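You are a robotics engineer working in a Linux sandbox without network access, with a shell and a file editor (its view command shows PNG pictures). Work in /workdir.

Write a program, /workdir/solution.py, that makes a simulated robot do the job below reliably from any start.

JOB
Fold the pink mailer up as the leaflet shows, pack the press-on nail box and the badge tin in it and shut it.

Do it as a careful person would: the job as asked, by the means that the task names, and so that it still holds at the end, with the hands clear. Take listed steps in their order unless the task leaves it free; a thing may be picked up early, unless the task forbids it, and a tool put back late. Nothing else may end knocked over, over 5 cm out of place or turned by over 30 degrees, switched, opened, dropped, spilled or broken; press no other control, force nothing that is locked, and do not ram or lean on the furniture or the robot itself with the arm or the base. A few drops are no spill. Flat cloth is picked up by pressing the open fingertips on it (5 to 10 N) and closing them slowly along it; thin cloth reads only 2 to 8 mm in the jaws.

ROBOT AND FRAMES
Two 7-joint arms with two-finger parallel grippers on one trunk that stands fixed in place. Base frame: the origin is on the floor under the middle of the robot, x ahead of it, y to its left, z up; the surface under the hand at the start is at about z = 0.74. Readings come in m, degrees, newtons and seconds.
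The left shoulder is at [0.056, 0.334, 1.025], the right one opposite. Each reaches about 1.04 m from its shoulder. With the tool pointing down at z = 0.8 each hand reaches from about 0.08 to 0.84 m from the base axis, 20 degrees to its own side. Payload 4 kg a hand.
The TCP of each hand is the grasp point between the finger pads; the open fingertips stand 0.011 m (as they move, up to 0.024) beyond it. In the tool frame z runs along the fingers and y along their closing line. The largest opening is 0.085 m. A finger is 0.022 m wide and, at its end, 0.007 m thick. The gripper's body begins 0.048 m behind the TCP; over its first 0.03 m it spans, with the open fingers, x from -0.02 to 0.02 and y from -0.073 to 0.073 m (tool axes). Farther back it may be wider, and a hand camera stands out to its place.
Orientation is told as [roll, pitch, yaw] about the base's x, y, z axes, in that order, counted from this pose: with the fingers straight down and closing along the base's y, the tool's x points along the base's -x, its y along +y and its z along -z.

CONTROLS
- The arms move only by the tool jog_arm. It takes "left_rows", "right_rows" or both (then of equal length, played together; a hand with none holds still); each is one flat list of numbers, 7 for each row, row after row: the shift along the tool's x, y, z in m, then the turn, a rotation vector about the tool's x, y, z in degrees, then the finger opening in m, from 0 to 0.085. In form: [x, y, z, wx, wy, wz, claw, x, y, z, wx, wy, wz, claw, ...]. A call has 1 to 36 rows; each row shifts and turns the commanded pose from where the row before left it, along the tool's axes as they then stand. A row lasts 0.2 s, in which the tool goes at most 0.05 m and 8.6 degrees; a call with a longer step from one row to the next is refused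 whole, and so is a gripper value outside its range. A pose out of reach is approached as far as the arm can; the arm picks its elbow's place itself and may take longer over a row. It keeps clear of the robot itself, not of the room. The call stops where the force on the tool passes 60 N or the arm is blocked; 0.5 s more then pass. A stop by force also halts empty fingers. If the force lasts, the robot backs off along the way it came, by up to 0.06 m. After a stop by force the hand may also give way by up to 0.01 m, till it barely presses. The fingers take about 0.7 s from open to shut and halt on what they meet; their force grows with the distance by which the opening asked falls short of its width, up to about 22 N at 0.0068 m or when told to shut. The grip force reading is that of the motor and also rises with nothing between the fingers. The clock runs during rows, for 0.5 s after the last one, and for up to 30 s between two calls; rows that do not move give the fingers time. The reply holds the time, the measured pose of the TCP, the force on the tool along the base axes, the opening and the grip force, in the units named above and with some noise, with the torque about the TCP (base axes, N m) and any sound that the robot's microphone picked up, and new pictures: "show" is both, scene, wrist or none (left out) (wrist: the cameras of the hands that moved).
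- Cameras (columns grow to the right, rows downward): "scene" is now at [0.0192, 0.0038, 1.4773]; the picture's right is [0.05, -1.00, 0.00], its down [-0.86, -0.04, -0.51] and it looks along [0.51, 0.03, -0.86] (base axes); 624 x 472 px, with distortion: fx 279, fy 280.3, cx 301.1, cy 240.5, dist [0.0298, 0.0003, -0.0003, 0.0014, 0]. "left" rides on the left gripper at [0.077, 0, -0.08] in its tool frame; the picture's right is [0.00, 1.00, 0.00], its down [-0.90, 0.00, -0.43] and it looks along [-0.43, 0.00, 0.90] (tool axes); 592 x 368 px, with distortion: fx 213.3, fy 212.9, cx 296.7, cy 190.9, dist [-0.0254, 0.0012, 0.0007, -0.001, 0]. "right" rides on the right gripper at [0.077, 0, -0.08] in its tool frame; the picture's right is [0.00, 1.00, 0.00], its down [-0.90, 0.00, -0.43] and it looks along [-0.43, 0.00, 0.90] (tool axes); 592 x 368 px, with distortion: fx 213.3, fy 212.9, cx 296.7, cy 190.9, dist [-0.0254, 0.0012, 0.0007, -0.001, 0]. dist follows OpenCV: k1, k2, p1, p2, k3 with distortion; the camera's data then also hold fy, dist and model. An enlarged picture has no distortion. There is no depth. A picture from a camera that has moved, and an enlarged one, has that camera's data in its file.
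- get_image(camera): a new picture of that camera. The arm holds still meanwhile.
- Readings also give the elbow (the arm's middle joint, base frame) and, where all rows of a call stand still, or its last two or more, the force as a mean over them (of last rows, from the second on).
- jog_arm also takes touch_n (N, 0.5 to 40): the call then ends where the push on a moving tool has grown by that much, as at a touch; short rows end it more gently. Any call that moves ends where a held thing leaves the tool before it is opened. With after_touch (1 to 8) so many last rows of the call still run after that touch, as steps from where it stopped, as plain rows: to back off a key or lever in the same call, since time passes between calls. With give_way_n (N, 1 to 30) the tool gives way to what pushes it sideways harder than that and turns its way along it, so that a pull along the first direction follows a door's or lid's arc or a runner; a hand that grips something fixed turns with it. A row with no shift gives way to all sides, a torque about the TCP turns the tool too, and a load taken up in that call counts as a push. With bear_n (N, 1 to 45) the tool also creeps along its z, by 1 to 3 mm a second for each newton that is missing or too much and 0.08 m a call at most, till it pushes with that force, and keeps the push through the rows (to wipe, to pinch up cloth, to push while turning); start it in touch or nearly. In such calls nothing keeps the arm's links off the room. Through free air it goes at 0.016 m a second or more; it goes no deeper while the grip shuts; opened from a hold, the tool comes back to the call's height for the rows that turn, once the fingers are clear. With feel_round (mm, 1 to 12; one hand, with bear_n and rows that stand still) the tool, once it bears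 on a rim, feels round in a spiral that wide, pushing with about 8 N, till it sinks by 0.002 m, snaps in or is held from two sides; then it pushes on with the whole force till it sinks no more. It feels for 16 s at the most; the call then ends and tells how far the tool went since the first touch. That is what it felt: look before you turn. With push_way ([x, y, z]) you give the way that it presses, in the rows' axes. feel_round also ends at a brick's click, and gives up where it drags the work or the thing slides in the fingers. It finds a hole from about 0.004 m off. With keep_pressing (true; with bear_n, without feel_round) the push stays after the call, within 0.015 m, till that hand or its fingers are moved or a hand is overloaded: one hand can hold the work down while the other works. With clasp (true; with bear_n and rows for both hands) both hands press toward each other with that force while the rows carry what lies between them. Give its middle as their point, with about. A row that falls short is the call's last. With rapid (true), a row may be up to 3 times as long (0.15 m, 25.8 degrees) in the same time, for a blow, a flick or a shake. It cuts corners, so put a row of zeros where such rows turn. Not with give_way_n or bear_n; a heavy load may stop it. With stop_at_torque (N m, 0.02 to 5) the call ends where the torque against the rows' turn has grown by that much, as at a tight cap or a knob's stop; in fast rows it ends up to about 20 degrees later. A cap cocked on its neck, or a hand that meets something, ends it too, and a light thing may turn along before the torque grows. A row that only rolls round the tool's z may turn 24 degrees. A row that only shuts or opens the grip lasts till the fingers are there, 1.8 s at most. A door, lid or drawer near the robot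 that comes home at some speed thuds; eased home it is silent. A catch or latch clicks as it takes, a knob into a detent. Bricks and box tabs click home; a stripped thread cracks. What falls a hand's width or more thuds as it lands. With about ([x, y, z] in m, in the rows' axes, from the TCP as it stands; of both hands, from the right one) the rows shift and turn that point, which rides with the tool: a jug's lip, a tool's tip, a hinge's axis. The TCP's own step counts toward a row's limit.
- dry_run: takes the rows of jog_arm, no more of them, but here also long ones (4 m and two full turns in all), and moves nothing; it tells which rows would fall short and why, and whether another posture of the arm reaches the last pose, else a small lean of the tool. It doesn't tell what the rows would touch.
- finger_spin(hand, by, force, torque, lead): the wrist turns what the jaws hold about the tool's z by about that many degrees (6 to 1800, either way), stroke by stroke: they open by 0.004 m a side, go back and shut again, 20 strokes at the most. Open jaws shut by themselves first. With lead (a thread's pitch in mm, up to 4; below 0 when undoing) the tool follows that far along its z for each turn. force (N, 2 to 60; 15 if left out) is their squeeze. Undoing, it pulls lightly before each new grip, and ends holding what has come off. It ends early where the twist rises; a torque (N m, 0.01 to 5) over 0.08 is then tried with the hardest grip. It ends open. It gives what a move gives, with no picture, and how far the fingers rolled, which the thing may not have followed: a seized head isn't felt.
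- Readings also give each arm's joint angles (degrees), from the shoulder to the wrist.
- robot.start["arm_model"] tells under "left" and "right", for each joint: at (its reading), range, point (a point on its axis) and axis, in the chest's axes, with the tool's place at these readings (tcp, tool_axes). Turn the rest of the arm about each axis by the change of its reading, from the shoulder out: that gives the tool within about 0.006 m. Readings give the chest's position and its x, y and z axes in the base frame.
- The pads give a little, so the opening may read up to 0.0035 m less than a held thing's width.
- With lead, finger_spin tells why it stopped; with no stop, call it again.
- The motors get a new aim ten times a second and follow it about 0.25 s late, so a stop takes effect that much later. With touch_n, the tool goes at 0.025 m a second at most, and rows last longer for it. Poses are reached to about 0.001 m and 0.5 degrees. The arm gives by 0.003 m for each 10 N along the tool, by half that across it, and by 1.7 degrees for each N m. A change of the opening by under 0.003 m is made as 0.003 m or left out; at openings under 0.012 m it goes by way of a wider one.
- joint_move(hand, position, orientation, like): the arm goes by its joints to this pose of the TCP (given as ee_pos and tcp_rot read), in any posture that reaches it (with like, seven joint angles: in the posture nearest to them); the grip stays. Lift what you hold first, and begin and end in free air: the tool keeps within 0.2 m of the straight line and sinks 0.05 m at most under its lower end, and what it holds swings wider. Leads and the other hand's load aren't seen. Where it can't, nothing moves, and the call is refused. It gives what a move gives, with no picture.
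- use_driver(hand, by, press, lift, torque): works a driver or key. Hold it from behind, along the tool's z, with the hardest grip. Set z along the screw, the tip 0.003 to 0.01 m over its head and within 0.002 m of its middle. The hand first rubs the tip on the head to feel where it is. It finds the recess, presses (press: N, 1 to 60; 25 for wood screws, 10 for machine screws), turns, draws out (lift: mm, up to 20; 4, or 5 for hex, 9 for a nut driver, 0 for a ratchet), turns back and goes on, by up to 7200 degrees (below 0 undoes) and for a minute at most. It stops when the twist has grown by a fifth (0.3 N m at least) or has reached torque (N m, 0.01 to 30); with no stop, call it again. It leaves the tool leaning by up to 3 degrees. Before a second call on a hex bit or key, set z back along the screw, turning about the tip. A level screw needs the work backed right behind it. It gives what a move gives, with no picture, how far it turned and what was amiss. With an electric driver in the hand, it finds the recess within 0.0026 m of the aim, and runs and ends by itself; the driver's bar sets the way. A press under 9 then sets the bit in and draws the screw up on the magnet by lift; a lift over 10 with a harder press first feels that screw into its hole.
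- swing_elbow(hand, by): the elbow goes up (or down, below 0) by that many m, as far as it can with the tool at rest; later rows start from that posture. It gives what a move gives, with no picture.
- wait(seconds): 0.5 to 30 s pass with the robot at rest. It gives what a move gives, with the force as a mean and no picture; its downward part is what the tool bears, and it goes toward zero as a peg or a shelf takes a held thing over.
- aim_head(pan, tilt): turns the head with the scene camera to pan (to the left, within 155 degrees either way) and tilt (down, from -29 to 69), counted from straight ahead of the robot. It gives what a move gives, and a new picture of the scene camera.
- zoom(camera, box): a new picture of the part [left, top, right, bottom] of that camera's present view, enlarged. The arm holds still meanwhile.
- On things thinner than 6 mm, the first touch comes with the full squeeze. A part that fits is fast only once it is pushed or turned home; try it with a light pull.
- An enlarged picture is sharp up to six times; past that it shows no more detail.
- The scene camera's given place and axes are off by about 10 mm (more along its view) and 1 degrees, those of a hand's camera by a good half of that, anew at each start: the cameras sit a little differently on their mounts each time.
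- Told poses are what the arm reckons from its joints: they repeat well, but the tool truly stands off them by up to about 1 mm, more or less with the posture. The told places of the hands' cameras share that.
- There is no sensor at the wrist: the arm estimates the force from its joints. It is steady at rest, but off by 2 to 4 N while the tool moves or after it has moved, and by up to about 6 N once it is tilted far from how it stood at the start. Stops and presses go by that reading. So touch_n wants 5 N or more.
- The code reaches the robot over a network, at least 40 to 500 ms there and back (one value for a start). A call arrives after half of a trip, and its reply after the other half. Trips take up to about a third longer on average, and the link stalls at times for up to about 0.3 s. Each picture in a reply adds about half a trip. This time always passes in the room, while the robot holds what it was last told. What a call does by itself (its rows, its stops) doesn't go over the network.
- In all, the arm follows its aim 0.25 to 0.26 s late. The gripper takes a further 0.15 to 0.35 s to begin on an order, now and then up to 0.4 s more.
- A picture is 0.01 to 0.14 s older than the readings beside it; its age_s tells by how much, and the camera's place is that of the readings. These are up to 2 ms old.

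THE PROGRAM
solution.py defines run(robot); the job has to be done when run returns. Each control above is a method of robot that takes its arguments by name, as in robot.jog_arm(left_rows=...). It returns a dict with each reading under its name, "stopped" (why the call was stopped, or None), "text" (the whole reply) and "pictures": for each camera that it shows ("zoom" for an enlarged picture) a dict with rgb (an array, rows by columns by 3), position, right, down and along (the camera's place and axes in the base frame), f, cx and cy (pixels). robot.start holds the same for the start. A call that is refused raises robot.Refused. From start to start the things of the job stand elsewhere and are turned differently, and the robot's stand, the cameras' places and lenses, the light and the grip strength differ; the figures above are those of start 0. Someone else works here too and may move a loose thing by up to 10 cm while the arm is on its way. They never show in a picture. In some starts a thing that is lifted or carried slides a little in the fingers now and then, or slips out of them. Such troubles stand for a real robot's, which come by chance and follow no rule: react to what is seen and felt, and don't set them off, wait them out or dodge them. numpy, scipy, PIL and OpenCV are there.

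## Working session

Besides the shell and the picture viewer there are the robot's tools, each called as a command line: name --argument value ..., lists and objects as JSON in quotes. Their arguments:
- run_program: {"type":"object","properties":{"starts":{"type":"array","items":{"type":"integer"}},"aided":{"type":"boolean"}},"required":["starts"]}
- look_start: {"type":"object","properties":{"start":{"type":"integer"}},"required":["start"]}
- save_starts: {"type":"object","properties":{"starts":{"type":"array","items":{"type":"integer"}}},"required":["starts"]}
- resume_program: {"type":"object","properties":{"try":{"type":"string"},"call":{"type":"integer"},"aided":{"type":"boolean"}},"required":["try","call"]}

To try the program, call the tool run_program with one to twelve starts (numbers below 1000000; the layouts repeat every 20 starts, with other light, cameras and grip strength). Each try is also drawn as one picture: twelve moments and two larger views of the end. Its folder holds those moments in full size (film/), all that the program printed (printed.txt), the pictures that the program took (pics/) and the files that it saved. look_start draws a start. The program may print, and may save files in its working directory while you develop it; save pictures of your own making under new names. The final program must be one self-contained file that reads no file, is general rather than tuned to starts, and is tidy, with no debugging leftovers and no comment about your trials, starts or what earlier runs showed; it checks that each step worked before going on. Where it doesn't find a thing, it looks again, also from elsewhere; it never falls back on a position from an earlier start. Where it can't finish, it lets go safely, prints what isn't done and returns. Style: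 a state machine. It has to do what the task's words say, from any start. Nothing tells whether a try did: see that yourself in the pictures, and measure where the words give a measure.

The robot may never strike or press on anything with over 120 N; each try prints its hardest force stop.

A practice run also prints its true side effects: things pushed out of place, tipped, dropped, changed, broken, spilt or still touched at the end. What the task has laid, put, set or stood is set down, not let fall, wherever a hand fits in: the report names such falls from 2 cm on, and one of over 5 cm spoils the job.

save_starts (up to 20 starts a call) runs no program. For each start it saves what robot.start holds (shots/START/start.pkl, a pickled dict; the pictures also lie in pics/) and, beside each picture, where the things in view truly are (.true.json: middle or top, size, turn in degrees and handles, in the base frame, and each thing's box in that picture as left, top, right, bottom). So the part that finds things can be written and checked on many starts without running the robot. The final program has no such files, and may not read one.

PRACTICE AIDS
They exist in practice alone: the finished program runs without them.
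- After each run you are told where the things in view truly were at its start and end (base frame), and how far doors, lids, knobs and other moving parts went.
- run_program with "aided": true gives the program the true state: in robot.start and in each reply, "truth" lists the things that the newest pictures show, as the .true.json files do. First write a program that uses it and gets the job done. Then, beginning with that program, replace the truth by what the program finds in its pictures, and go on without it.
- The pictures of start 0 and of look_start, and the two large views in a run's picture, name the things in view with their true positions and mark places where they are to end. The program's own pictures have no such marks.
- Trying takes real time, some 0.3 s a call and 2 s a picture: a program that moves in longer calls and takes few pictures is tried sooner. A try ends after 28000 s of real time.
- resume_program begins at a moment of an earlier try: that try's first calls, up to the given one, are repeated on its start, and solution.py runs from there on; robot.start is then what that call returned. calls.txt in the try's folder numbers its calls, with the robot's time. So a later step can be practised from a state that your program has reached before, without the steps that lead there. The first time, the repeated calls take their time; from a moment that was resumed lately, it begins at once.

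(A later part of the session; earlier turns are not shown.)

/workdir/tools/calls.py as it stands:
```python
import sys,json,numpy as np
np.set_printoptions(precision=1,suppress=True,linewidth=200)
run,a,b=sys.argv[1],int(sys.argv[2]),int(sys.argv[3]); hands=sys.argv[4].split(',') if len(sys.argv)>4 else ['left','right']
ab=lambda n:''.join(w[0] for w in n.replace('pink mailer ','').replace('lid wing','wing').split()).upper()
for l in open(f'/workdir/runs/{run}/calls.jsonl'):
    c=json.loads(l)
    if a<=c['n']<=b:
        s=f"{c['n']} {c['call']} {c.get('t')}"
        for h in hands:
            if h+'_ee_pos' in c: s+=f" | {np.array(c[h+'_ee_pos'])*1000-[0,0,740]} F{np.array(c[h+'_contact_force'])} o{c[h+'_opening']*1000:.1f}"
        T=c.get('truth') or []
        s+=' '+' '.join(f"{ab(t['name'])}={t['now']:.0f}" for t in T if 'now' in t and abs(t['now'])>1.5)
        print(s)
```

```bash
cd /workdir && cat src/e_moves.py
```

```text
# ---------------------------------------------------------------- handiwork

class Flap:
    """A flap that lies on the table, and poses of an open hand with a finger's side against its far edge."""

    def __init__(self, hinge, outward, length, camera, opening):
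        self.hinge, self.outward, self.length = vec(*hinge, HALF_CARD), outward, length
        self.along = np.cross(Z, outward)
        self.axes, self.opening = leaning(camera=camera), opening

    def underside(self, angle, radius):
        return self.hinge + turn(self.along, -angle) @ (self.outward * radius - HALF_CARD * Z)

    def contact(self, point, aside=0, up=0, yaw=0, roll=0, lean=0):
        """The pose in which the hand's near side meets a point, so far aside of and above its fingertips."""
        tilt = turn(Z, yaw) @ turn(self.along, lean) @ turn(self.outward, roll)
        on_hand = -FINGER_HALF_WIDTH * self.outward + aside * self.along + up * Z
        return tips_at(point + aside * self.along - tilt @ on_hand, tilt @ self.axes, self.opening)

    def prise(self, press, height):
        """One finger drags the edge up, and the hand rolls so that the other gets below it."""
        finger = self.opening / 2 + FINGER_THICKNESS
        roll = np.degrees(np.arcsin(height / 2 / finger))
        flat, lifted = (self.underside(angle, self.length - press) for angle in (0, self.angle_for(height)))
        return [self.contact(flat - 1.5 * Z, finger, yaw=3),
                self.contact(lifted + 0.5 * Z, finger, yaw=3, roll=roll),
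                self.contact(lifted + 0.5 * Z, -finger, height, yaw=-3, roll=roll),
                self.contact(lifted + 1.5 * Z, -finger, height, yaw=-3),
                self.contact(lifted + 2 * Z, 0, height)]

    def angle_for(self, height):
        return np.degrees(np.arcsin(height / (self.length - 4)))

    def push(self, angle, overlap, lean, press=0):
        """Hold the flap at an angle, with the fingers reaching so far past its edge."""
        if angle + lean < 90:
            return self.contact(self.underside(angle, self.length - press), up=overlap, lean=lean)
        return self.contact(self.underside(angle, self.length - overlap), lean=lean)


def beside(side):
    return tips_at((side * 260, -20, 200), leaning(side * 20))


def lid_frame(angle):
    return frame((0, WALL_HINGE, WALL_HEIGHT + HALF_CARD), turn(X, 90 + angle))


def tuck_frame(lid, tuck):
    return lid_frame(lid) @ frame((0, LID_DEPTH, 0), turn(X, tuck))


def back_ear_axes(side, to_back):
    return leaning(side * 45, to_back, turn(Z, -side * 60) @ -Y)


class Hands:
    """The motions of the job. All begin with the hands at home; the folds are given in the mailer frame."""

    def __init__(self, arms, eyes):
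        self.arms, self.eyes = arms, eyes
        self.go = arms.go

    @contextmanager
    def pinned(self, side, spot, axes, via=()):
        """Press the card onto the table with one hand while the other works."""
        pose = touching((*spot, CARD), -Z, axes)
        way = [beside(side), *via, pose.plus(0, -14, 70)]
        self.arms.move({side: way, -side: [beside(-side)]})
        self.eyes.check_unmoved()
        self.go(side, [pose.plus(z=6)])
        self.go(side, [pose.plus(z=-17)], speed=40)
        self.eyes.check_unmoved()
        yield
        self.arms.move({side: way[::-1], -side: [beside(-side)]})

    def pinned_inside(self, side):
        axes = leaning(side * 14, -11)
        via = [tips_at((side * 160, -35, 130), axes), tips_at((side * 50, -22, 110), axes)]
        return self.pinned(side, (side * 24, 6), leaning(side * 10, -11), via)

    @contextmanager
    def backed(self, right_way, gap=0):
        """Keep the mailer from sliding back with the left hand, while the right one sets out on its way and works."""
        backstop = touching((-30, 48.4 + gap, 25), -Y, leaning(-55, 25))
        way = [beside(LEFT), backstop.plus(-140, -20, 80), backstop.plus(-100, 25, 40), backstop.plus(y=20)]
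        self.arms.move({LEFT: way[:2], RIGHT: right_way})
        self.eyes.check_unmoved()
        self.go(LEFT, way[2:])
        self.go(LEFT, [backstop], speed=40)
        yield
        self.arms.move({LEFT: way[::-1], RIGHT: [beside(RIGHT)]})

    def raise_flap(self, side, flap, angle, press, height, stages, speed):
        """Get behind a flap that stands at an angle, and push it through stages of Flap.push."""
        if angle < 8:
            start = flap.prise(press, height)[0]
            off = start.plus(*flap.outward * (press + 10))
            self.go(side, [off.plus(z=70), off.plus(z=6)])
            self.go(side, [off, start.plus(*flap.outward * -2)], speed=20)
            felt = self.arms.lag(side) @ flap.outward - 2 - press
            if felt > 6:
                raise StepFailed("the flap's edge was not felt where it was seen")
            flap.hinge += flap.outward * felt
            way = flap.prise(press, height)
            self.go(side, way[:1])
            self.go(side, way[1:2], speed=20, spin=15)
            self.go(side, way[2:], speed=20, spin=15)
            edge = flap.underside(flap.angle_for(height), flap.length - 4)
            if height > 10 and not self.eyes.sees_card_at(side, edge):
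                raise StepFailed("the flap's edge did not come up")
        else:
            stages = [stage for stage in stages if stage[0] > angle - 15]
            off = flap.push(*stages[0]).plus(*flap.outward * 20)
            self.go(side, [off.plus(z=70), off])
        first = [flap.push(*stage) for stage in stages if stage[0] <= 35]
        if first:
            self.go(side, first, speed=speed - 20, spin=20)
        self.go(side, [flap.push(*stage) for stage in stages[len(first):]], speed=speed)

    def fold_front_wall(self, folds):
        flap = Flap((0, -WALL_HINGE), -Y, 57.8, -Y, 46)
        stages = [(10, 4, 8, 4.5), (16, 4, 20, 4), (25, 4, 25, 3), (35, 5, 25, 2)]
        stages += [(a, np.interp(a, [35, 65], [5, 12]), np.interp(a, [65, 110], [25, 10])) for a in range(45, 156, 10)]
        with self.pinned(RIGHT, (0, 28), leaning(25, 40, -X)):
            self.raise_flap(LEFT, flap, folds.get("front wall", 0), 4.3, 4, stages, 60)
            self.arms.wait(5)
            back = [flap.push(*stage) for stage in stages[::-1] if stage[0] >= 75]
            self.go(LEFT, back + [back[-1].plus(y=-10), back[-1].plus(y=-10, z=50)])

    def raise_lid(self, folds):
        flap = Flap((15, WALL_HINGE), Y, 209.8, -Y, 56)
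        stages = [(a, np.interp(a, [8, 30, 75, 85, 100, 150], [20, 16, 14, 16, 20, 22]), 0,
                   np.interp(a, [8, 20], [3, 1])) for a in range(10, 146, 5)]
        with self.pinned(RIGHT, (118, -12), leaning(60, 0, -X)):
            self.raise_flap(LEFT, flap, folds.get("back wall", 0), 4.6, 20, stages, 80)
            self.arms.wait(1)
            back = [flap.push(*stage) for stage in stages[::-1] if stage[0] >= 85]
            self.go(LEFT, back + [back[-1].plus(y=30, z=10), back[-1].plus(y=30, z=50), back[-1].plus(-200, 30, 50)])

    def fold_back_wall(self, _folds):
        flap = Flap((0, WALL_HINGE), Y, WALL_HEIGHT, Y, 46)
        way_in = [tips_at((-200, 120, 245), leaning(-20, 0, X)), tips_at((0, 135, 240), leaning(0, 5, X), 46),
                  flap.contact(vec(0, 122, 205), lean=8), flap.contact(vec(0, 90, 45), lean=42)]
        way = [flap.push(a, 12, max(10, 120 - a)) for a in range(75, 156, 10)]
        with self.pinned(RIGHT, (118, -12), leaning(60, 0, -X)):
            self.go(LEFT, way_in)
            self.go(LEFT, way, speed=60)
            self.arms.wait(5)
            self.go(LEFT, (way_in + way)[::-1])

    def fold_ear(self, _folds, side, end):
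        def push(angle, radius=37):
            wall = 86 + np.interp(angle, [-25, 0, 15, 60, 90, 160], [-8, -5, 5, 3, 0, -7])
            ear = turn(X, end * (wall - 90)) @ turn(Z, -side * end * angle)
            normal = ear @ (-end * Y)
            if end == FRONT:
                height, axes = 11.4, leaning(side * 18, np.interp(angle, [30, 130], [-12, 4]))
            else:
                height, axes = 15.4, back_ear_axes(side, np.interp(angle, [30, 130], [0, -12]))
            point = vec(side * EAR_HINGE, end * WALL_HINGE, height) + ear[:, 0] * side * radius * [1, 1, 0]
            return touching(point - HALF_CARD * normal, normal, axes)

        way = [push(angle) for angle in (-38, -10, 15, 40, 60, 80, 100, 120, 140, 160 + 2 * end)]
        with self.pinned_inside(-side):
            self.go(side, [way[0].plus(side * 50, 0, 70), way[0].plus(side * 40, 0, 10), way[0]])
            self.go(side, way, speed=60)
            self.arms.wait(4)
            self.go(side, way[-2:4:-1] + [push(60, 40), push(60, 40).plus(side * 50, 0, 70)], speed=100)

    def square_walls(self, _folds):
        """Folding the ears leaves the walls leaning outward: push them upright again."""
        front = touching((78, -WALL_HINGE, 30), Y, leaning(18, -12))
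        back = touching((105, 47, 115), -Y, back_ear_axes(RIGHT, 0))
        with self.pinned_inside(LEFT):
            for way in ([front.plus(45, -25, 70), front.plus(45, -25), front.plus(y=-25), front],
                        [beside(RIGHT), back.plus(70, 70), back.plus(y=70), back]):
                self.go(RIGHT, way[:-1])
                self.go(RIGHT, way[-1:], speed=80)
                self.go(RIGHT, way[-2::-1])

    def raise_side_wall(self, folds, side):
        flap = Flap((side * SIDE_HINGE, 0), side * X, 120.1, -side * X, 46)
        stages = [(12, 12, 15, 2.5), (18, 12, 30, 2), (25, 12, 40, 1), (40, 15, 45), (50, 18, 45),
                  (60, 30, 45), (70, 70, 45), (80, 78, 45), (93, 78, 45)]
        with self.pinned_inside(-side):
            self.raise_flap(side, flap, folds.get(f"{SIDE_NAME[side]} outer wall", 0), 4, 12, stages, 60)
            self.arms.wait(3)
            off = flap.push(45, 78, 55)
            self.go(side, [flap.push(70, 78, 45), off, off.plus(side * 60), off.plus(side * 90, 0, 40)], speed=100)

    def roll_side_wall(self, _folds, side):
        """Roll the wall over the ears and pinch its two layers together, till its tab clicks into the floor."""
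        def inner_tip(x, z, lean=0, opening=0):
            axes = leaning(side * lean, -8)
            return tips_at(vec(side * x, -5, z) + axes[:, 1] * np.sign(axes[0, 1]) * side * opening / 2, axes, opening)

        def through(*stages):
            return [inner_tip(*stage) for stage in stages]

        with self.pinned_inside(-side):
            self.go(side, through((220, 110, 20, 45), (195, 75, 20, 45)))
            self.go(side, through((170, 72, 20, 45), (140, 85, 20, 45), (105, 100, 20, 45), (80, 97, 20, 45),
                                  (62, 85, 20, 45), (50, 62, 20, 50)), speed=60)
            for _ in range(3):
                self.go(side, through((48, 38, 20, 51), (56, 24, 17, 41), (65, 15, 12, 31)), speed=40)
                self.go(side, through((76, 13, 5, 19), (86, 14, 0, 8), (90, 14)) + [0, 0], speed=10)
                self.go(side, [8, 8, 8, inner_tip(86, 3, 0, 8)], speed=20)
                self.go(side, [inner_tip(80, 8, 0, 20), 20, 20, 20], speed=80)
                if self.arms.clicks:
                    break
                self.go(side, through((65, 15, 12, 31), (56, 24, 17, 41)), speed=40)
            self.go(side, through((78, 75, 0, 24), (88, 100, 0, 24)), speed=80)

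    def fold_wing(self, folds, side):
        def push(angle):
            lid = lid_frame(np.interp(angle, [-10, 12, 60, 90, 160], [0, 7, 4, 0, -7]))
            wing = lid @ frame((side * WING_HINGE, 46, 0), turn(Y, -side * angle))
            axes = leaning(side * 18, np.interp(angle, [20, 130], [8, -20]))
            return touching(apply(wing, (side * 42, 0, -HALF_CARD)), wing[:3, 2], axes)

        farthest = 172 if folds.get(f"{SIDE_NAME[side]} wing", 0) > 60 else 163
        way = [push(angle) for angle in (-25, -5, 15, 40, 60, 80, 100, 120, 140, 152, farthest)]
        axes = leaning(-side * 10, -14)
        via = [tips_at((-side * 160, -60, 130), axes), tips_at((-side * 30, -50, 100), axes)]
        with self.pinned(-side, (-side * 24, -5), axes, via):
            self.go(side, [way[0].plus(side * 70, -60, 70), way[0].plus(side * 60, 0, 10), way[0]])
            self.go(side, way, speed=60)
            self.arms.wait(5)
            self.go(side, way[:4:-1] + [push(65), push(65).plus(side * 50, 0, 50)], speed=100)

    def fold_tuck_flap(self, folds):
        def grip(tuck, radius, opening, lid=2):
            flap = tuck_frame(lid, tuck)
            return tips_at(apply(flap, (0, radius, 0)), flap[:3, :3] @ pointing(-Y, -X), opening)

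        lid, tuck = folds["lid"], folds.get("tuck flap", 0)
        way = [grip(0, 80, 50).plus(aside, -50) for aside in (150, 20)]
        with self.backed(way + [grip(tuck, 80, 50, lid)]):
            self.go(RIGHT, [grip(tuck, 16, 50, lid), grip(tuck, 16, 4, lid), 4, 4])
            self.go(RIGHT, [grip(angle, 16, 4) for angle in np.linspace(tuck, 100, 11)[1:]], speed=60)
            self.arms.wait(4)
            self.go(RIGHT, [grip(angle, 16, 4) for angle in range(91, 54, -9)], speed=60)
            self.go(RIGHT, [grip(55, 16, 30), 30, 30, grip(55, 75, 30)] + way[::-1])

    def shut_lid(self, folds):
        """Squeeze the tuck flap under the lid, lead it in behind the front wall and press the lid home."""
        def squeeze(lid, tuck, radius=36, lean=0, slack=0):
            on_flap = apply(tuck_frame(lid, tuck), (0, radius, -HALF_CARD))
            normal, hinge = lid_frame(lid)[:3, 2:].T
            across = turn(X, lean) @ Y
            opening = np.clip(((hinge - on_flap) @ normal - HALF_CARD) / (normal @ across) + slack, 0, 85)
            return tips_at(on_flap + across * opening / 2, leaning(0, -lean, -X), opening)

        def press(lid, opening=55):
            axes = leaning(0, np.interp(lid, [70, 85], [-27, 8]), -X)
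            on_lid = apply(lid_frame(lid), (0, 68, -HALF_CARD))
            return tips_at(on_lid - axes[:, 1] * np.sign(axes[1, 1]) * opening / 2, axes, opening)

        ajar = folds["lid"] > 72
        start = (press(folds["lid"]) if ajar else squeeze(folds["lid"], folds["tuck flap"], slack=18)).plus(z=6)
        with self.backed([start.plus(150, 0, 45), start.plus(z=35)], gap=5):
            self.go(RIGHT, [start])
            if not ajar:
                stages = [(10, 70, 36, 0, 14), (18, 88, 36, 0, 7), (25, 105), (33, 120, 36, 5), (42, 126, 36, 12)]
                stages = [stage for stage in stages if stage[0] > folds["lid"] - 5] + [(52, 126, 36, 20)]
                self.go(RIGHT, [squeeze(*stage) for stage in stages], speed=50)
                self.go(RIGHT, [squeeze(62, 126, 34, 27), squeeze(70, 122, 30, 27)], speed=30)
                self.go(RIGHT, [press(72, 58), press(80), press(85), press(88)], speed=30)
            self.go(RIGHT, [press(90).plus(z=-7)], speed=20)
            self.arms.wait(2)
            self.go(RIGHT, [press(90).plus(z=60)], speed=50)

    def drag_blank(self, middle, shift, swing):
        """Slide and turn the flat blank under the fingertips of both hands."""
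        def fingers(part, height):
            place = frame(middle + shift * part, turn(Z, swing * (part - 0.5) - 90))
            return {side: touching((side * 85, 0, CARD + height), -Z, leaning(side * 18)).within(place)
                    for side in SIDES}

        def move(stages, **pace):
            self.arms.move({side: [fingers(*stage)[side] for stage in stages] for side in SIDES}, **pace)

        move([(0, 50)])
        self.eyes.check_unmoved()
        move([(0, 5)])
        move([(0, -8)], speed=40)
        move([(part, -8) for part in np.linspace(0, 1, 13)[1:]], speed=80)
        move([(1, 60)])

    def slide_mailer(self, mailer, goal):
        """Take the mailer by its front wall and slide it to another place."""
        lean = 90 - mailer.folds["front wall"]

        def grip(place, height, opening):
            point = (30, -WALL_HINGE - height * np.tan(np.radians(lean)), height)
            return tips_at(point, leaning(0, -lean, -X), opening).within(on_table(*place))

        self.go(RIGHT, [grip(mailer.place, 110, 30).plus(y=-170, z=40), grip(mailer.place, 110, 30)])
        self.eyes.check_unmoved()
        self.go(RIGHT, [grip(mailer.place, 27, 30), grip(mailer.place, 27, 0), 0, 0])
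        self.go(RIGHT, [grip(goal, 27, 0)], speed=80)
        self.go(RIGHT, [30, 30, grip(goal, 110, 30), grip(goal, 110, 30).plus(y=-170, z=40)])

    def pick(self, side, name, place, mailer):
        """Grip an item across its width, after a close look; gives the pose of the grip."""
        def grip(height, opening):
            easiest = -90 - side * 65
            yaw = easiest + wrap(place[2] - 90 - easiest, 180) if name == "nail box" else -90 - side * 40
            return tips_at((0, 0, height), leaning(0, -15), opening).within(on_table(*place[:2], yaw))

        view, = self.eyes.from_hands({side: grip(70, 85)})
        seen = find_on_table(name, view, mailer, place[:2] - 160, place[:2] + 160)
        if seen is None:
            raise StepFailed(f"the {name} is not under the hand")
        place = seen
        self.go(side, [grip(45, 85)])
        self.go(side, [grip(8, 85)], speed=60)
        if self.arms.lag(side)[2] > 4:
            raise StepFailed(f"the fingers came down on the {name}")
        self.go(side, [grip(8, 70), grip(8, 60), grip(8, 51), 51, 51], speed=25)
        if not 51.8 < self.arms.opening(side) < 58:
            raise StepFailed(f"the {name} was not gripped")
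        self.arms.carrying = side
        return grip(8, 51)

    def let_go(self, side, way):
        self.arms.carrying = None
        self.go(side, way)

    def move_aside(self, side, name, place, mailer, distance):
        grip = self.pick(side, name, place, mailer)
        goal = grip.plus(y=-side * distance - grip.tcp[1, 3])
        self.go(side, [grip.plus(z=4), goal.plus(z=4), goal], speed=100)
        self.let_go(side, [70, 70, 70, Pose(goal.tcp, 70).plus(z=70)])

    def pack(self, side, name, place, mailer):
        """Carry an item low to the mailer, in over the front wall and down onto this side of the floor."""
        def at(x, y, z, opening=51, lean=10):
            return tips_at((side * x, y, z), leaning(-side * lean, -15), opening)

        self.go(side, [self.pick(side, name, place, mailer).plus(z=15)], speed=80)
        self.arms.work = mailer.frame
        self.go(side, [at(190, -60, 23, lean=0)])
        self.eyes.check_unmoved()
        self.go(side, [at(150, -70, 90), at(20, -70, 90), at(20, 3, 85)])
        self.go(side, [at(22, 3, 45), at(36, 3, 25), at(36, 6, 15.5)], speed=50)
        self.let_go(side, [62, 62, 62, at(32, 3, 40, 62), at(20, -10, 90, 62), at(20, -70, 110, 62), beside(side)])

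    def nudge(self, side, place):
        """Slide an item that lies askew in the mailer to its spot on this side, under the fingertips."""
        def fingers(spot, height):
            return touching((spot[0] - side * 8, spot[1], CARD + ITEM_HEIGHT + height), -Z, leaning(-side * 5, -24))

        shift = vec(side * 36, 5) - place
        goal = place + shift + 3 * unit(shift)
        way = [fingers((side * 8, -80), 85), fingers((side * 20, -25), 55), fingers(place, 8)]
        with self.backed([beside(RIGHT), way[0].plus(x=130)]):
            self.go(RIGHT, way)
            self.go(RIGHT, [fingers(place, -4), fingers(goal, -4), fingers(goal, 8)], speed=25)
            self.go(RIGHT, way[1::-1] + [way[0].plus(x=130)])
```

```bash
cd /workdir && cat src/a_geom.py src/b_model.py src/c_arms.py
```

```text
"""Fold a roll-end mailer from its flat blank, pack two things in it and shut it.

Lengths are in mm and angles in degrees. The table frame is the robot's base frame raised to the
table top. The mailer frame lies under the middle of the mailer's floor, with x to its right end
and y toward its lid. One hand pins the mailer down while the other folds; every crease is bent
well past its final angle and held there, because the card springs back.
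"""
import re
from collections import Counter
from contextlib import contextmanager, suppress
from enum import Enum, auto
from functools import partial
from typing import Callable, NamedTuple

import cv2
import numpy as np
from scipy.ndimage import map_coordinates
from scipy.optimize import least_squares
from scipy.spatial.transform import Rotation

TABLE_TOP = np.array([0.0, 0.0, 740.0])
X, Y, Z = np.eye(3)
LEFT, RIGHT = SIDES = (-1, 1)
FRONT, BACK = ENDS = (-1, 1)
SIDE_NAME = {LEFT: "left", RIGHT: "right"}
END_NAME = {FRONT: "front", BACK: "back"}


class StepFailed(Exception):
    """A step went wrong; it may be tried again."""


# ---------------------------------------------------------------- geometry

def vec(*values):
    return np.array(values, float)


def dot(a, b):
    return np.sum(a * b, axis=-1, keepdims=True)


def unit(vectors):
    return vectors / (np.linalg.norm(vectors, axis=-1, keepdims=True) + 1e-12)


def turn(axis, degrees):
    return cv2.Rodrigues(unit(axis) * np.radians(degrees))[0]


def frame(origin=(0, 0, 0), rotation=np.eye(3)):
    matrix = np.eye(4)
    matrix[:3, :3], matrix[:3, 3] = rotation, origin
    return matrix


def on_table(x, y, yaw):
    return frame((x, y, 0), turn(Z, yaw))


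def apply(matrix, points):
    return np.asarray(points, float) @ matrix[:3, :3].T + matrix[:3, 3]


def around(points, margin):
    """The points, moved by a margin toward each corner of the table."""
    return points[:, None] + margin * vec((1, 1, 0), (1, -1, 0), (-1, 1, 0), (-1, -1, 0))


def wrap(degrees, period=360):
    return (degrees + period / 2) % period - period / 2


def from_base(position):
    """A position as the robot tells it, in the table frame."""
    return np.array(position) * 1000 - TABLE_TOP


# ---------------------------------------------------------------- the mailer

CARD = 2.8
HALF_CARD = CARD / 2
WALL_HINGE, SIDE_HINGE, EAR_HINGE, WING_HINGE = 51.5, 93.2, 90, 82
WALL_HEIGHT, LID_DEPTH = 58, 99.9
BLANK_MIDDLE = vec(0, 37, 0)


class Panel:
    """A flat, convex part of the blank, with points along its rim."""

    def __init__(self, parent, outward, corners):
        self.parent = parent
        self.axis = np.cross(outward, Z)
        self.corners = np.array([(*corner, 0) for corner in corners], float)
        self.hinge = self.corners[0]
        edges = np.roll(self.corners, -1, axis=0) - self.corners
        self.normals = unit(np.cross(edges, Z))
        self.normals *= np.sign(self.normals[0] @ (self.hinge - self.corners.mean(axis=0)))
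        self.limits = np.sum(self.normals * self.corners, axis=1)
        counts = np.round(np.linalg.norm(edges, axis=1) / 7).astype(int)
        self.rim = np.concatenate([corner + np.outer((np.arange(n) + 0.5) / n, edge)
                                   for corner, edge, n in zip(self.corners, edges, counts)])
        self.rim_normals = np.repeat(self.normals, counts, axis=0)

    def contains(self, points):
        return np.all(points @ self.normals.T <= self.limits, axis=1)


def die_cut():
    """The panels of the blank, parents first; the first corner of each lies on its crease."""
    def strip(x0, x1, y0, y1):
        return [(x0, y0), (x1, y0), (x1, y1), (x0, y1)]

    tuck = [(77.5, 209.4)] + [(53.5 + 24 * np.cos(a), 237.3 + 24 * np.sin(a)) for a in np.linspace(0, np.pi / 2, 6)]
    ear = [(90, 54.5), (134, 54.5), (137.2, 58), (137.2, 91.2), (118, 105.2), (90, 107)]
    wing = [(82, 112), (100, 120), (116, 133), (126, 145), (131.2, 155), (131.2, 185.3), (82, 202.4)]
    panels = {
        "floor": Panel(None, Y, strip(-93.2, 93.2, -51.5, 51.5)),
        "front wall": Panel("floor", -Y, strip(-90, 90, -51.5, -109.3)),
        "back wall": Panel("floor", Y, strip(-90, 90, 51.5, 109.5)),
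        "lid": Panel("back wall", Y, strip(-82, 82, 109.5, 209.4)),
        "tuck flap": Panel("lid", Y, tuck + [(-x, y) for x, y in tuck[::-1]]),
    }
    for side, name in SIDE_NAME.items():
        out = side * X
        for end, wall in END_NAME.items():
            panels[f"{name} {wall} ear"] = Panel(f"{wall} wall", out, [(side * x, end * y) for x, y in ear])
        panels[f"{name} outer wall"] = Panel("floor", out, strip(side * 93.2, side * 151.3, -52.7, 52.7))
        panels[f"{name} wall top"] = Panel(f"{name} outer wall", out, strip(side * 151.3, side * 158.1, -48.7, 48.7))
        panels[f"{name} inner wall"] = Panel(f"{name} wall top", out, strip(side * 158.1, side * 213.3, -45.8, 45.8))
        panels[f"{name} wing"] = Panel("lid", out, [(side * x, y) for x, y in wing])
    return panels


PANELS = die_cut()
RIM = np.concatenate([panel.rim for panel in PANELS.values()])
RIM_NORMALS = np.concatenate([panel.rim_normals for panel in PANELS.values()])
RIM_PANEL = np.repeat(np.arange(len(PANELS)), [len(panel.rim) for panel in PANELS.values()])
RIM_IS_CUT = ~np.any([panel.contains(RIM + 0.5 * RIM_NORMALS) for panel in PANELS.values()], axis=0)


class Mailer(NamedTuple):
    """Where the mailer lies (x, y, yaw) and how far each crease is folded."""
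    place: np.ndarray
    folds: dict

    @property
    def frame(self):
        return on_table(*self.place)

    def folded(self, folds):
        return Mailer(self.place, {**self.folds, **folds})

    def rolled_walls(self):
        return sum(self.folds.get(f"{name} wall top", 0) > 60 for name in SIDE_NAME.values())

    def swaying(self):
        """The creases of standing panels that nothing holds in place yet."""
        walls = [name for name in ("front wall", "back wall") if self.folds.get(name, 0) > 20]
        return (["lid"] if "back wall" in walls else []) + ([] if self.rolled_walls() else walls)

    def panel_frames(self):
        """For each panel, what takes its points from the flat blank to the table frame."""
        frames = {None: self.frame @ frame(Z * HALF_CARD)}
        for name, panel in PANELS.items():
            bend = turn(panel.axis, self.folds.get(name, 0))
            frames[name] = frames[panel.parent] @ frame(panel.hinge - bend @ panel.hinge, bend)
        return np.array([frames[name] for name in PANELS])

    def points(self, flat=RIM, panels=RIM_PANEL):
        frames = self.panel_frames()[panels]
        return np.einsum("nij,nj->ni", frames[:, :3, :3], flat) + frames[:, :3, 3]

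    def card_before(self, eye, points):
        """How far before each point the line of sight first meets the card; -inf where it never does."""
        ahead = np.full(len(points), -np.inf)
        for panel, inverse in zip(PANELS.values(), np.linalg.inv(self.panel_frames())):
            local = apply(inverse, points)
            back = unit(apply(inverse, eye) - local)
            distance = -local[:, 2] / (back[:, 2] + 1e-12)
            met = panel.contains(local + back * distance[:, None])
            ahead[met] = np.maximum(ahead[met], distance[met])
        return ahead


# ---------------------------------------------------------------- arms

FINGERS_DOWN = np.diag([-1.0, 1.0, -1.0])
FINGER_HALF_WIDTH, FINGER_THICKNESS = 11, 7
ROW_SECONDS, ROWS_PER_CALL = 0.2, 36
HOME_JOINTS = [-75, 36, -93, 108, 37, 78, 62]


class Pose(NamedTuple):
    """Where a hand's TCP is and how far its fingers are open."""
    tcp: np.ndarray
    opening: float

    @property
    def height(self):
        return self.tcp[2, 3]

    def plus(self, x=0, y=0, z=0):
        return self.within(frame((x, y, z)))

    def within(self, parent):
        return Pose(parent @ self.tcp, self.opening)


def pointing(along, camera):
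    """Tool axes with the fingers along one direction and the camera toward another."""
    along = unit(along)
    camera = unit(camera - along * (camera @ along))
    return np.column_stack([camera, np.cross(along, camera), along])


def leaning(to_x=0, to_y=0, camera=-Y):
    """Tool axes with the fingers down and the wrist leaning toward +x and +y."""
    return pointing(-vec(np.tan(np.radians(to_x)), np.tan(np.radians(to_y)), 1), camera)


def tips_at(point, axes, opening=0):
    """The pose with the middle of the fingertips, which advance as they shut, at a point."""
    beyond_tcp = np.sqrt(57.5 ** 2 - (opening / 2 - 5.5) ** 2) - 33
    return Pose(frame(vec(*point) - axes[:, 2] * beyond_tcp, axes), opening)


def touching(point, normal, axes):
    """The pose in which the shut fingertips just meet a face when they move along its normal."""
    reach = FINGER_HALF_WIDTH * abs(axes[:, 0] @ normal) + FINGER_THICKNESS * abs(axes[:, 1] @ normal)
    return tips_at(vec(*point) - normal * reach, axes)


HOME = {side: tips_at((380, -side * 420, 232), leaning(camera=side * Y)) for side in SIDES}


class Arms:
    """Moves both hands through poses given in the frame `work`, and remembers the way back."""

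    def __init__(self, robot):
        self.robot = robot
        self.readings = robot.start
        self.work = frame()
        self.aim = {side: Pose(self.measured(side), np.clip(self.opening(side), 0, 85)) for side in SIDES}
        self.trail = []
        self.clicks = 0
        self.carrying = None

    def measured(self, side):
        name = SIDE_NAME[side]
        turned = Rotation.from_euler("xyz", self.readings[name + "_tcp_rot"], degrees=True)
        return frame(from_base(self.readings[name + "_ee_pos"]), turned.as_matrix() @ FINGERS_DOWN)

    def opening(self, side):
        return self.readings[SIDE_NAME[side] + "_opening"] * 1000

    def lag(self, side):
        """How far the hand is pushed off its aim, along the work axes."""
        return (self.measured(side) - self.aim[side].tcp)[:3, 3] @ self.work[:3, :3]

    def note(self, reply):
        self.readings = reply
        self.clicks += bool(re.search(r"heard:.*click", reply["text"]))
        return reply

    def wait(self, seconds):
        self.note(self.robot.wait(seconds=seconds))

    def go(self, side, way, speed=200, spin=40):
        self.move({side: way}, speed, spin)

    def move(self, ways, speed=200, spin=40):
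        """Take each hand through its poses; a plain number in place of a pose is an opening."""
        self.play({side: self.rows(side, way, speed, spin) for side, way in ways.items()})

    def rows(self, side, way, speed, spin):
        """One pose in the table frame for each row of the way."""
        rows = [self.aim[side]]
        for goal in way:
            last = rows[-1]
            goal = goal.within(self.work) if isinstance(goal, Pose) else Pose(last.tcp, goal)
            shift = (goal.tcp - last.tcp)[:3, 3]
            axis = Rotation.from_matrix(last.tcp[:3, :3].T @ goal.tcp[:3, :3]).as_rotvec(degrees=True)
            angle = np.linalg.norm(axis)
            count = max(1, int(np.ceil(max(np.linalg.norm(shift) / speed, angle / spin) / ROW_SECONDS - 1e-6)))
            for part in np.arange(1, count + 1) / count:
                tcp = frame(last.tcp[:3, 3] + shift * part, last.tcp[:3, :3] @ turn(axis, angle * part))
                rows.append(Pose(tcp, last.opening + (goal.opening - last.opening) * part))
        return rows[1:]

    def play(self, rows):
        """Send rows to the robot, and take them up again where a flap sliding off the fingers stops them."""
        count = max(map(len, rows.values()))
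        rows = {side: poses + poses[-1:] * (count - len(poses)) for side, poses in rows.items()}
        done = 0
        while done < count:
            before = dict(self.aim)
            batch = {side: poses[done:done + ROWS_PER_CALL] for side, poses in rows.items()}
            stop = self.send(batch)
            row = re.search(r"row (\d+)", stop or "")
            played = int(row[1]) if row else ROWS_PER_CALL
            self.trail.append({side: [before[side], *poses[:played - 1]] for side, poses in batch.items()})
            done += played
            if stop and "left the tool" in stop and self.carrying:
                self.carrying = None
            elif row and "left the tool" in stop:
                stop = self.send({side: [batch[side][played - 1] if side in batch else before[side]]
                                  for side in SIDES})
            if stop:
                raise StepFailed(stop)

    def send(self, rows):
        """One call of jog_arm, in steps rounded as the robot rounds them; gives why it fell short, if it did."""
        numbers, aim = {}, dict(self.aim)
        for side, poses in rows.items():
            flat = numbers[SIDE_NAME[side] + "_rows"] = []
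            for pose in poses:
                step = np.linalg.inv(aim[side].tcp) @ pose.tcp
                shift = step[:3, 3].round(1)
                turned = Rotation.from_matrix(step[:3, :3]).as_rotvec(degrees=True).round(2)
                aim[side] = Pose(aim[side].tcp @ frame(shift, turn(turned, np.linalg.norm(turned))), pose.opening)
                flat += [*(shift / 1000).tolist(), *turned.tolist(), round(float(pose.opening) / 1000, 4)]
        reply = self.note(self.robot.jog_arm(**numbers))
        self.aim = aim
        stop = reply["stopped"] or ("a pose was out of reach" if "out of reach" in reply["text"] else None)
        if stop:
            for side in SIDES if reply["stopped"] else rows:
                self.aim[side] = Pose(self.measured(side), self.aim[side].opening)
        return stop

    def back_out(self):
        """Leave the work the way the hands came. A held thing goes back to its place; empty hands never sink."""
        way_back, self.trail = self.trail[::-1], []
        self.work, loaded, self.carrying = frame(), self.carrying, None
        for batch in way_back:
            ways = {side: poses[::-1] for side, poses in batch.items()}
            for side in set(ways) - {loaded}:
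                heights = np.maximum.accumulate([pose.height for pose in (self.aim[side], *ways[side])])
                ways[side] = [pose.plus(z=height - pose.height) for pose, height in zip(ways[side], heights[1:])]
            with suppress(StepFailed):
                self.move(ways)
        self.move({side: [pose.plus(z=max(0, 140 - pose.height))] for side, pose in self.aim.items()})

    def go_home(self):
        """Bring both hands out of the head camera's view, with the arms in their usual posture."""
        self.work = frame()
        away = [side for side in SIDES if not np.allclose(self.aim[side].tcp, HOME[side].tcp, atol=3)]
        if away:
            self.move({side: [HOME[side]] for side in away}, speed=240)
        for side in away:
            self.take_posture(side)
        self.trail = []

    def take_posture(self, side):
        name, home = SIDE_NAME[side], HOME[side].tcp
        joints_off = np.abs(np.subtract(self.readings[name + "_joint angles"], HOME_JOINTS)).max()
        if joints_off > 12 or not np.allclose(self.measured(side), home, atol=3):
            angles = Rotation.from_matrix(home[:3, :3] @ FINGERS_DOWN).as_euler("xyz", degrees=True)
            reply = self.note(self.robot.joint_move(hand=name, position=((home[:3, 3] + TABLE_TOP) / 1000).tolist(),
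                                                    orientation=angles.tolist(), like=HOME_JOINTS))
            self.aim[side] = Pose(self.measured(side) if reply["stopped"] else home, self.aim[side].opening)

    def get_ready(self):
        """Go home from any posture: aside first, where the arms have room to swing round."""
        self.work = frame()
        with suppress(StepFailed):
            self.move({side: [Pose(frame(HOME[side].tcp[:3, 3], self.aim[side].tcp[:3, :3]), 0)] for side in SIDES})
        for side in SIDES:
            self.take_posture(side)
        self.go_home()
```

```bash
cd /workdir && python tools/calls.py 044_start10 227 268 | cut -c1-260; ls runs/044_start10
```

```text
227 zoom None LOW=48 RFE=90 LFE=89 RBE=90 LBE=91
228 zoom None LOW=48 RFE=90 LFE=89 RBE=90 LBE=91
229 jog_arm 486.4 | [427.5  27.4  99.4] F[ 0.7  2.9 -1.1] o0.0 | [ 417.4 -268.4  222.8] F[-1.   1.1  1.3] o0.0 FW=86 LFE=89 BW=85 LBE=91 LOW=48 RFE=90 RBE=90
230 zoom None FW=86 LFE=89 BW=85 LBE=91 LOW=48 RFE=90 RBE=90
231 jog_arm 488.1 | [441.3  27.4  34.8] F[ 1.4  3.2 -0.9] o0.0 | [ 417.4 -268.4  222.8] F[-1.5  1.1  1.2] o0.0 BW=85 FW=86 LBE=91 LFE=89 LOW=48 RBE=90 RFE=90
232 jog_arm 489.4 | [441.8  26.9  27.8] F[-3.3  9.1 28.4] o0.0 | [ 417.  -268.3  223. ] F[-1.5  1.3  1.3] o0.0 BW=85 FW=86 LBE=91 LFE=89 LOW=48 RBE=90 RFE=90
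233 zoom None BW=85 FW=86 LBE=91 LFE=89 LOW=48 RBE=90 RFE=90
234 jog_arm 493.3 | [441.8  26.8  27.8] F[-3.1  8.9 28.7] o0.0 | [ 438.3 -235.3   26.1] F[-1.2  1.1 -2.2] o46.4 BW=85 FW=86 LBE=91 LFE=89 LOW=48 RBE=90 RFE=90
235 jog_arm 495.2 | [441.8  26.7  27.8] F[-2.9  8.9 28.5] o0.0 | [ 438.4 -228.4   21.6] F[ -0.4 -10.8   3.9] o46.4 BW=85 FW=86 LBE=91 LFE=89 LOW=48 RBE=90 RFE=90
236 jog_arm 496.1 | [441.8  26.8  27.8] F[-3.   8.9 28.5] o0.0 | [ 438.5 -228.5   21.6] F[-0.2 -5.2  2.2] o46.4 BW=85 FW=86 LBE=91 LFE=89 LOW=48 RBE=90 RFE=90
237 jog_arm 497.6 | [441.9  26.7  27.8] F[-3.   8.7 27.8] o0.0 | [ 434.9 -227.9   27.4] F[-1.  -5.6  1.2] o46.4 RIW=3 BW=85 FW=86 LBE=91 LFE=89 RWT=3 LOW=48 ROW=3 RBE=90 RFE=90
238 jog_arm 499.9 | [441.9  26.7  27.8] F[-3.   9.1 28.5] o0.0 | [ 437.1 -226.5   23.7] F[-1.3 -5.8 -0.5] o46.4 RIW=6 BW=85 FW=86 LBE=91 LFE=89 RWT=6 LOW=48 RBE=90 RFE=90
239 get_image None RIW=6 BW=85 FW=86 LBE=91 LFE=89 RWT=6 LOW=48 RBE=90 RFE=90
240 jog_arm 503.1 | [441.9  26.7  27.8] F[-2.6  8.7 28.3] o0.0 | [ 437.7 -218.1   51.6] F[ 0.6 -0.3  2.1] o46.0 RIW=9 BW=85 FW=86 LBE=91 LFE=89 RWT=10 LOW=48 ROW=16 RBE=90 RFE=90
241 jog_arm 506.3 | [442.9  26.9  29. ] F[0.5 3.4 2. ] o0.0 | [ 439.  -138.9   61.3] F[ 0.1 -0.3  0.8] o46.0 ROW=70 BW=85 FW=86 RFE=90 RBE=90 LBE=91 LFE=89 LOW=48
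242 jog_arm 509.8 | [443.   26.8  28.5] F[1.2 2.5 1.1] o0.0 | [ 437.5 -219.    86.8] F[-0.2  2.   2.3] o46.4 BW=85 FW=86 LBE=91 LFE=89 LOW=48 ROW=35 RBE=90 RFE=90
243 jog_arm 512.9 | [443.   26.7  28.5] F[1.3 2.2 0.9] o0.0 | [ 437.3 -222.7   86.6] F[-1.1  1.3  0.8] o46.4 BW=85 FW=86 LBE=91 LFE=89 LOW=48 RBE=90 RFE=90 ROW=35
244 jog_arm 515.4 | [443.   26.7  28.5] F[0.9 2.6 1.5] o0.0 | [ 434.4 -224.3   86.4] F[-2.  -1.2  0.3] o46.4 BW=85 FW=86 LBE=91 LFE=89 LOW=48 RBE=90 RFE=90
245 jog_arm 517.1 | [443.   26.7  28.5] F[0.9 2.7 1.4] o0.0 | [ 438.3 -225.1   86.7] F[-1.8  1.2 -0.8] o46.4 BW=85 FW=86 LBE=91 LFE=89 LOW=48 RBE=90 RFE=90
246 jog_arm 518.1 | [443.   26.7  28.5] F[1.1 2.4 1.2] o0.0 | [ 437.9 -220.8   86.6] F[-1.6  0.7 -1.1] o46.4 BW=85 FW=86 LBE=91 LFE=89 LOW=48 RBE=90 ROW=35 RFE=90
247 jog_arm 520.2 | [443.   26.7  28.5] F[1.  2.6 1.2] o0.0 | [ 438.2 -236.3   86.8] F[-0.7  2.1 -0.7] o46.4 BW=85 FW=86 LBE=91 LFE=89 LOW=48 RBE=90 RFE=90
248 jog_arm 523.9 | [443.   26.7  28.5] F[0.7 2.8 1.7] o0.0 | [ 416.  -269.2  223.2] F[-1.2  0.1 -0.2] o0.0 BW=85 FW=86 LBE=91 LFE=89 LOW=48 RBE=90 RFE=90 ROW=35
249 jog_arm 525.4 | [440.8  27.   33.8] F[ 0.6  2.  -1.8] o0.0 | [ 416.1 -269.1  223. ] F[-1.3  0.  -0.3] o0.0 BW=85 FW=86 LBE=91 LFE=89 LOW=48 RBE=90 RFE=90 ROW=35
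250 jog_arm 526.7 | [426.7  27.5  98. ] F[ 0.8  1.6 -1.5] o0.0 | [ 416.1 -269.   222.9] F[-1.   0.1 -0.4] o0.0 FW=86 LFE=89 BW=85 LBE=91 LOW=48 RFE=90 RBE=90
251 jog_arm 531.8 | [379.3 420.3 254.2] F[ 0.2  2.9 -1.4] o0.0 | [ 378.7 -420.5  256.7] F[ 0.7  0.6 -0.6] o0.0 ROW=35 LOW=48 RFE=90 LFE=89 RBE=90 LBE=91
252 jog_arm 532.8 | [379.5 420.  254.3] F[-0.1  2.9 -1.5] o0.0 | [ 379.  -420.2  256.7] F[ 0.4  0.7 -0.7] o0.0 ROW=35 LOW=48 RFE=90 LFE=89 RBE=90 LBE=91
253 zoom None ROW=35 LOW=48 RFE=90 LFE=89 RBE=90 LBE=91
254 zoom None ROW=35 LOW=48 RFE=90 LFE=89 RBE=90 LBE=91
255 zoom None ROW=35 LOW=48 RFE=90 LFE=89 RBE=90 LBE=91
256 jog_arm 539.7 | [427.   27.8  98. ] F[ 0.1  1.6 -0.1] o0.0 | [ 417.5 -268.9  223. ] F[-2.   0.1  0.8] o0.0 FW=86 LFE=89 BW=85 LBE=91 LOW=48 RFE=90 RBE=90
257 zoom None FW=86 LFE=89 BW=85 LBE=91 LOW=48 RFE=90 RBE=90
258 jog_arm 541.1 | [441.1  28.5  34.1] F[ 0.4  2.1 -1.8] o0.0 | [ 417.5 -268.9  223.1] F[-1.5  0.1  0.6] o0.0 BW=85 FW=86 LBE=91 LFE=89 LOW=48 RBE=90 RFE=90 ROW=35
259 jog_arm 542.4 | [441.   27.5  27.6] F[-4.2  7.8 30.9] o0.0 | [ 417.  -268.8  223.3] F[-1.5  0.   0.7] o0.0 BW=85 FW=86 LBE=91 LFE=89 LOW=48 RBE=90 RFE=90 ROW=35
260 zoom None BW=85 FW=86 LBE=91 LFE=89 LOW=48 RBE=90 RFE=90 ROW=35
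261 jog_arm 546.4 | [441.1  27.4  27.6] F[-4.   7.9 31.1] o0.0 | [ 437.9 -236.7   50.9] F[-1.8  2.6  1.4] o46.4 BW=85 FW=86 LBE=91 LFE=89 LOW=48 ROW=35 RBE=90 RFE=90
262 jog_arm 547.8 | [441.1  27.4  27.6] F[-4.1  7.8 31.1] o0.0 | [ 437.8 -217.2   51.2] F[-0.6 -0.4  0.3] o46.4 BW=85 FW=86 LBE=91 LFE=89 LOW=48 ROW=35 RBE=90 RFE=90
263 jog_arm 551.5 | [441.1  27.3  27.6] F[-4.   8.1 31.3] o0.0 | [ 438.4 -119.2   50.9] F[-1.9 -7.3  3.6] o45.6 ROW=91 RFE=94 RBE=92 BW=85 FW=86 LBE=91 LFE=89 LOW=48
264 wait 555.2 | [441.2  27.3  27.6] F[-3.9  8.  31.1] o0.0 | [ 438.4 -119.2   50.9] F[-1.8 -7.3  3.8] o45.6 ROW=91 RFE=94 RBE=92 BW=85 FW=86 LBE=91 LFE=89 LOW=48
265 jog_arm 557.7 | [441.2  27.3  27.6] F[-4.1  8.  31.6] o0.0 | [ 437.8 -239.2   75.2] F[-1.1  0.9  3.6] o44.9 BW=85 FW=86 LBE=91 LFE=89 LOW=48 RBE=90 RFE=90
266 jog_arm 561.5 | [421.3 267.4 220.8] F[ 0.2  0.8 -2. ] o0.0 | [ 417.4 -269.2  223.3] F[-0.6  0.5  1.5] o0.0 LOW=48 ROW=49 LFE=89 RFE=90 LBE=91 RBE=90
267 jog_arm 564.8 | [379.2 420.3 254.4] F[ 0.3  1.7 -0.5] o0.0 | [ 378.  -420.5  256.5] F[ 0.3  2.1 -0.4] o0.0 LOW=48 ROW=49 RFE=90 LFE=89 LBE=91 RBE=90
268 zoom None LOW=48 ROW=49 RFE=90 LFE=89 LBE=91 RBE=90
calls.jsonl
calls.txt
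film
film.png
log.txt
looks.pkl
pics
printed.txt
solution.py
```

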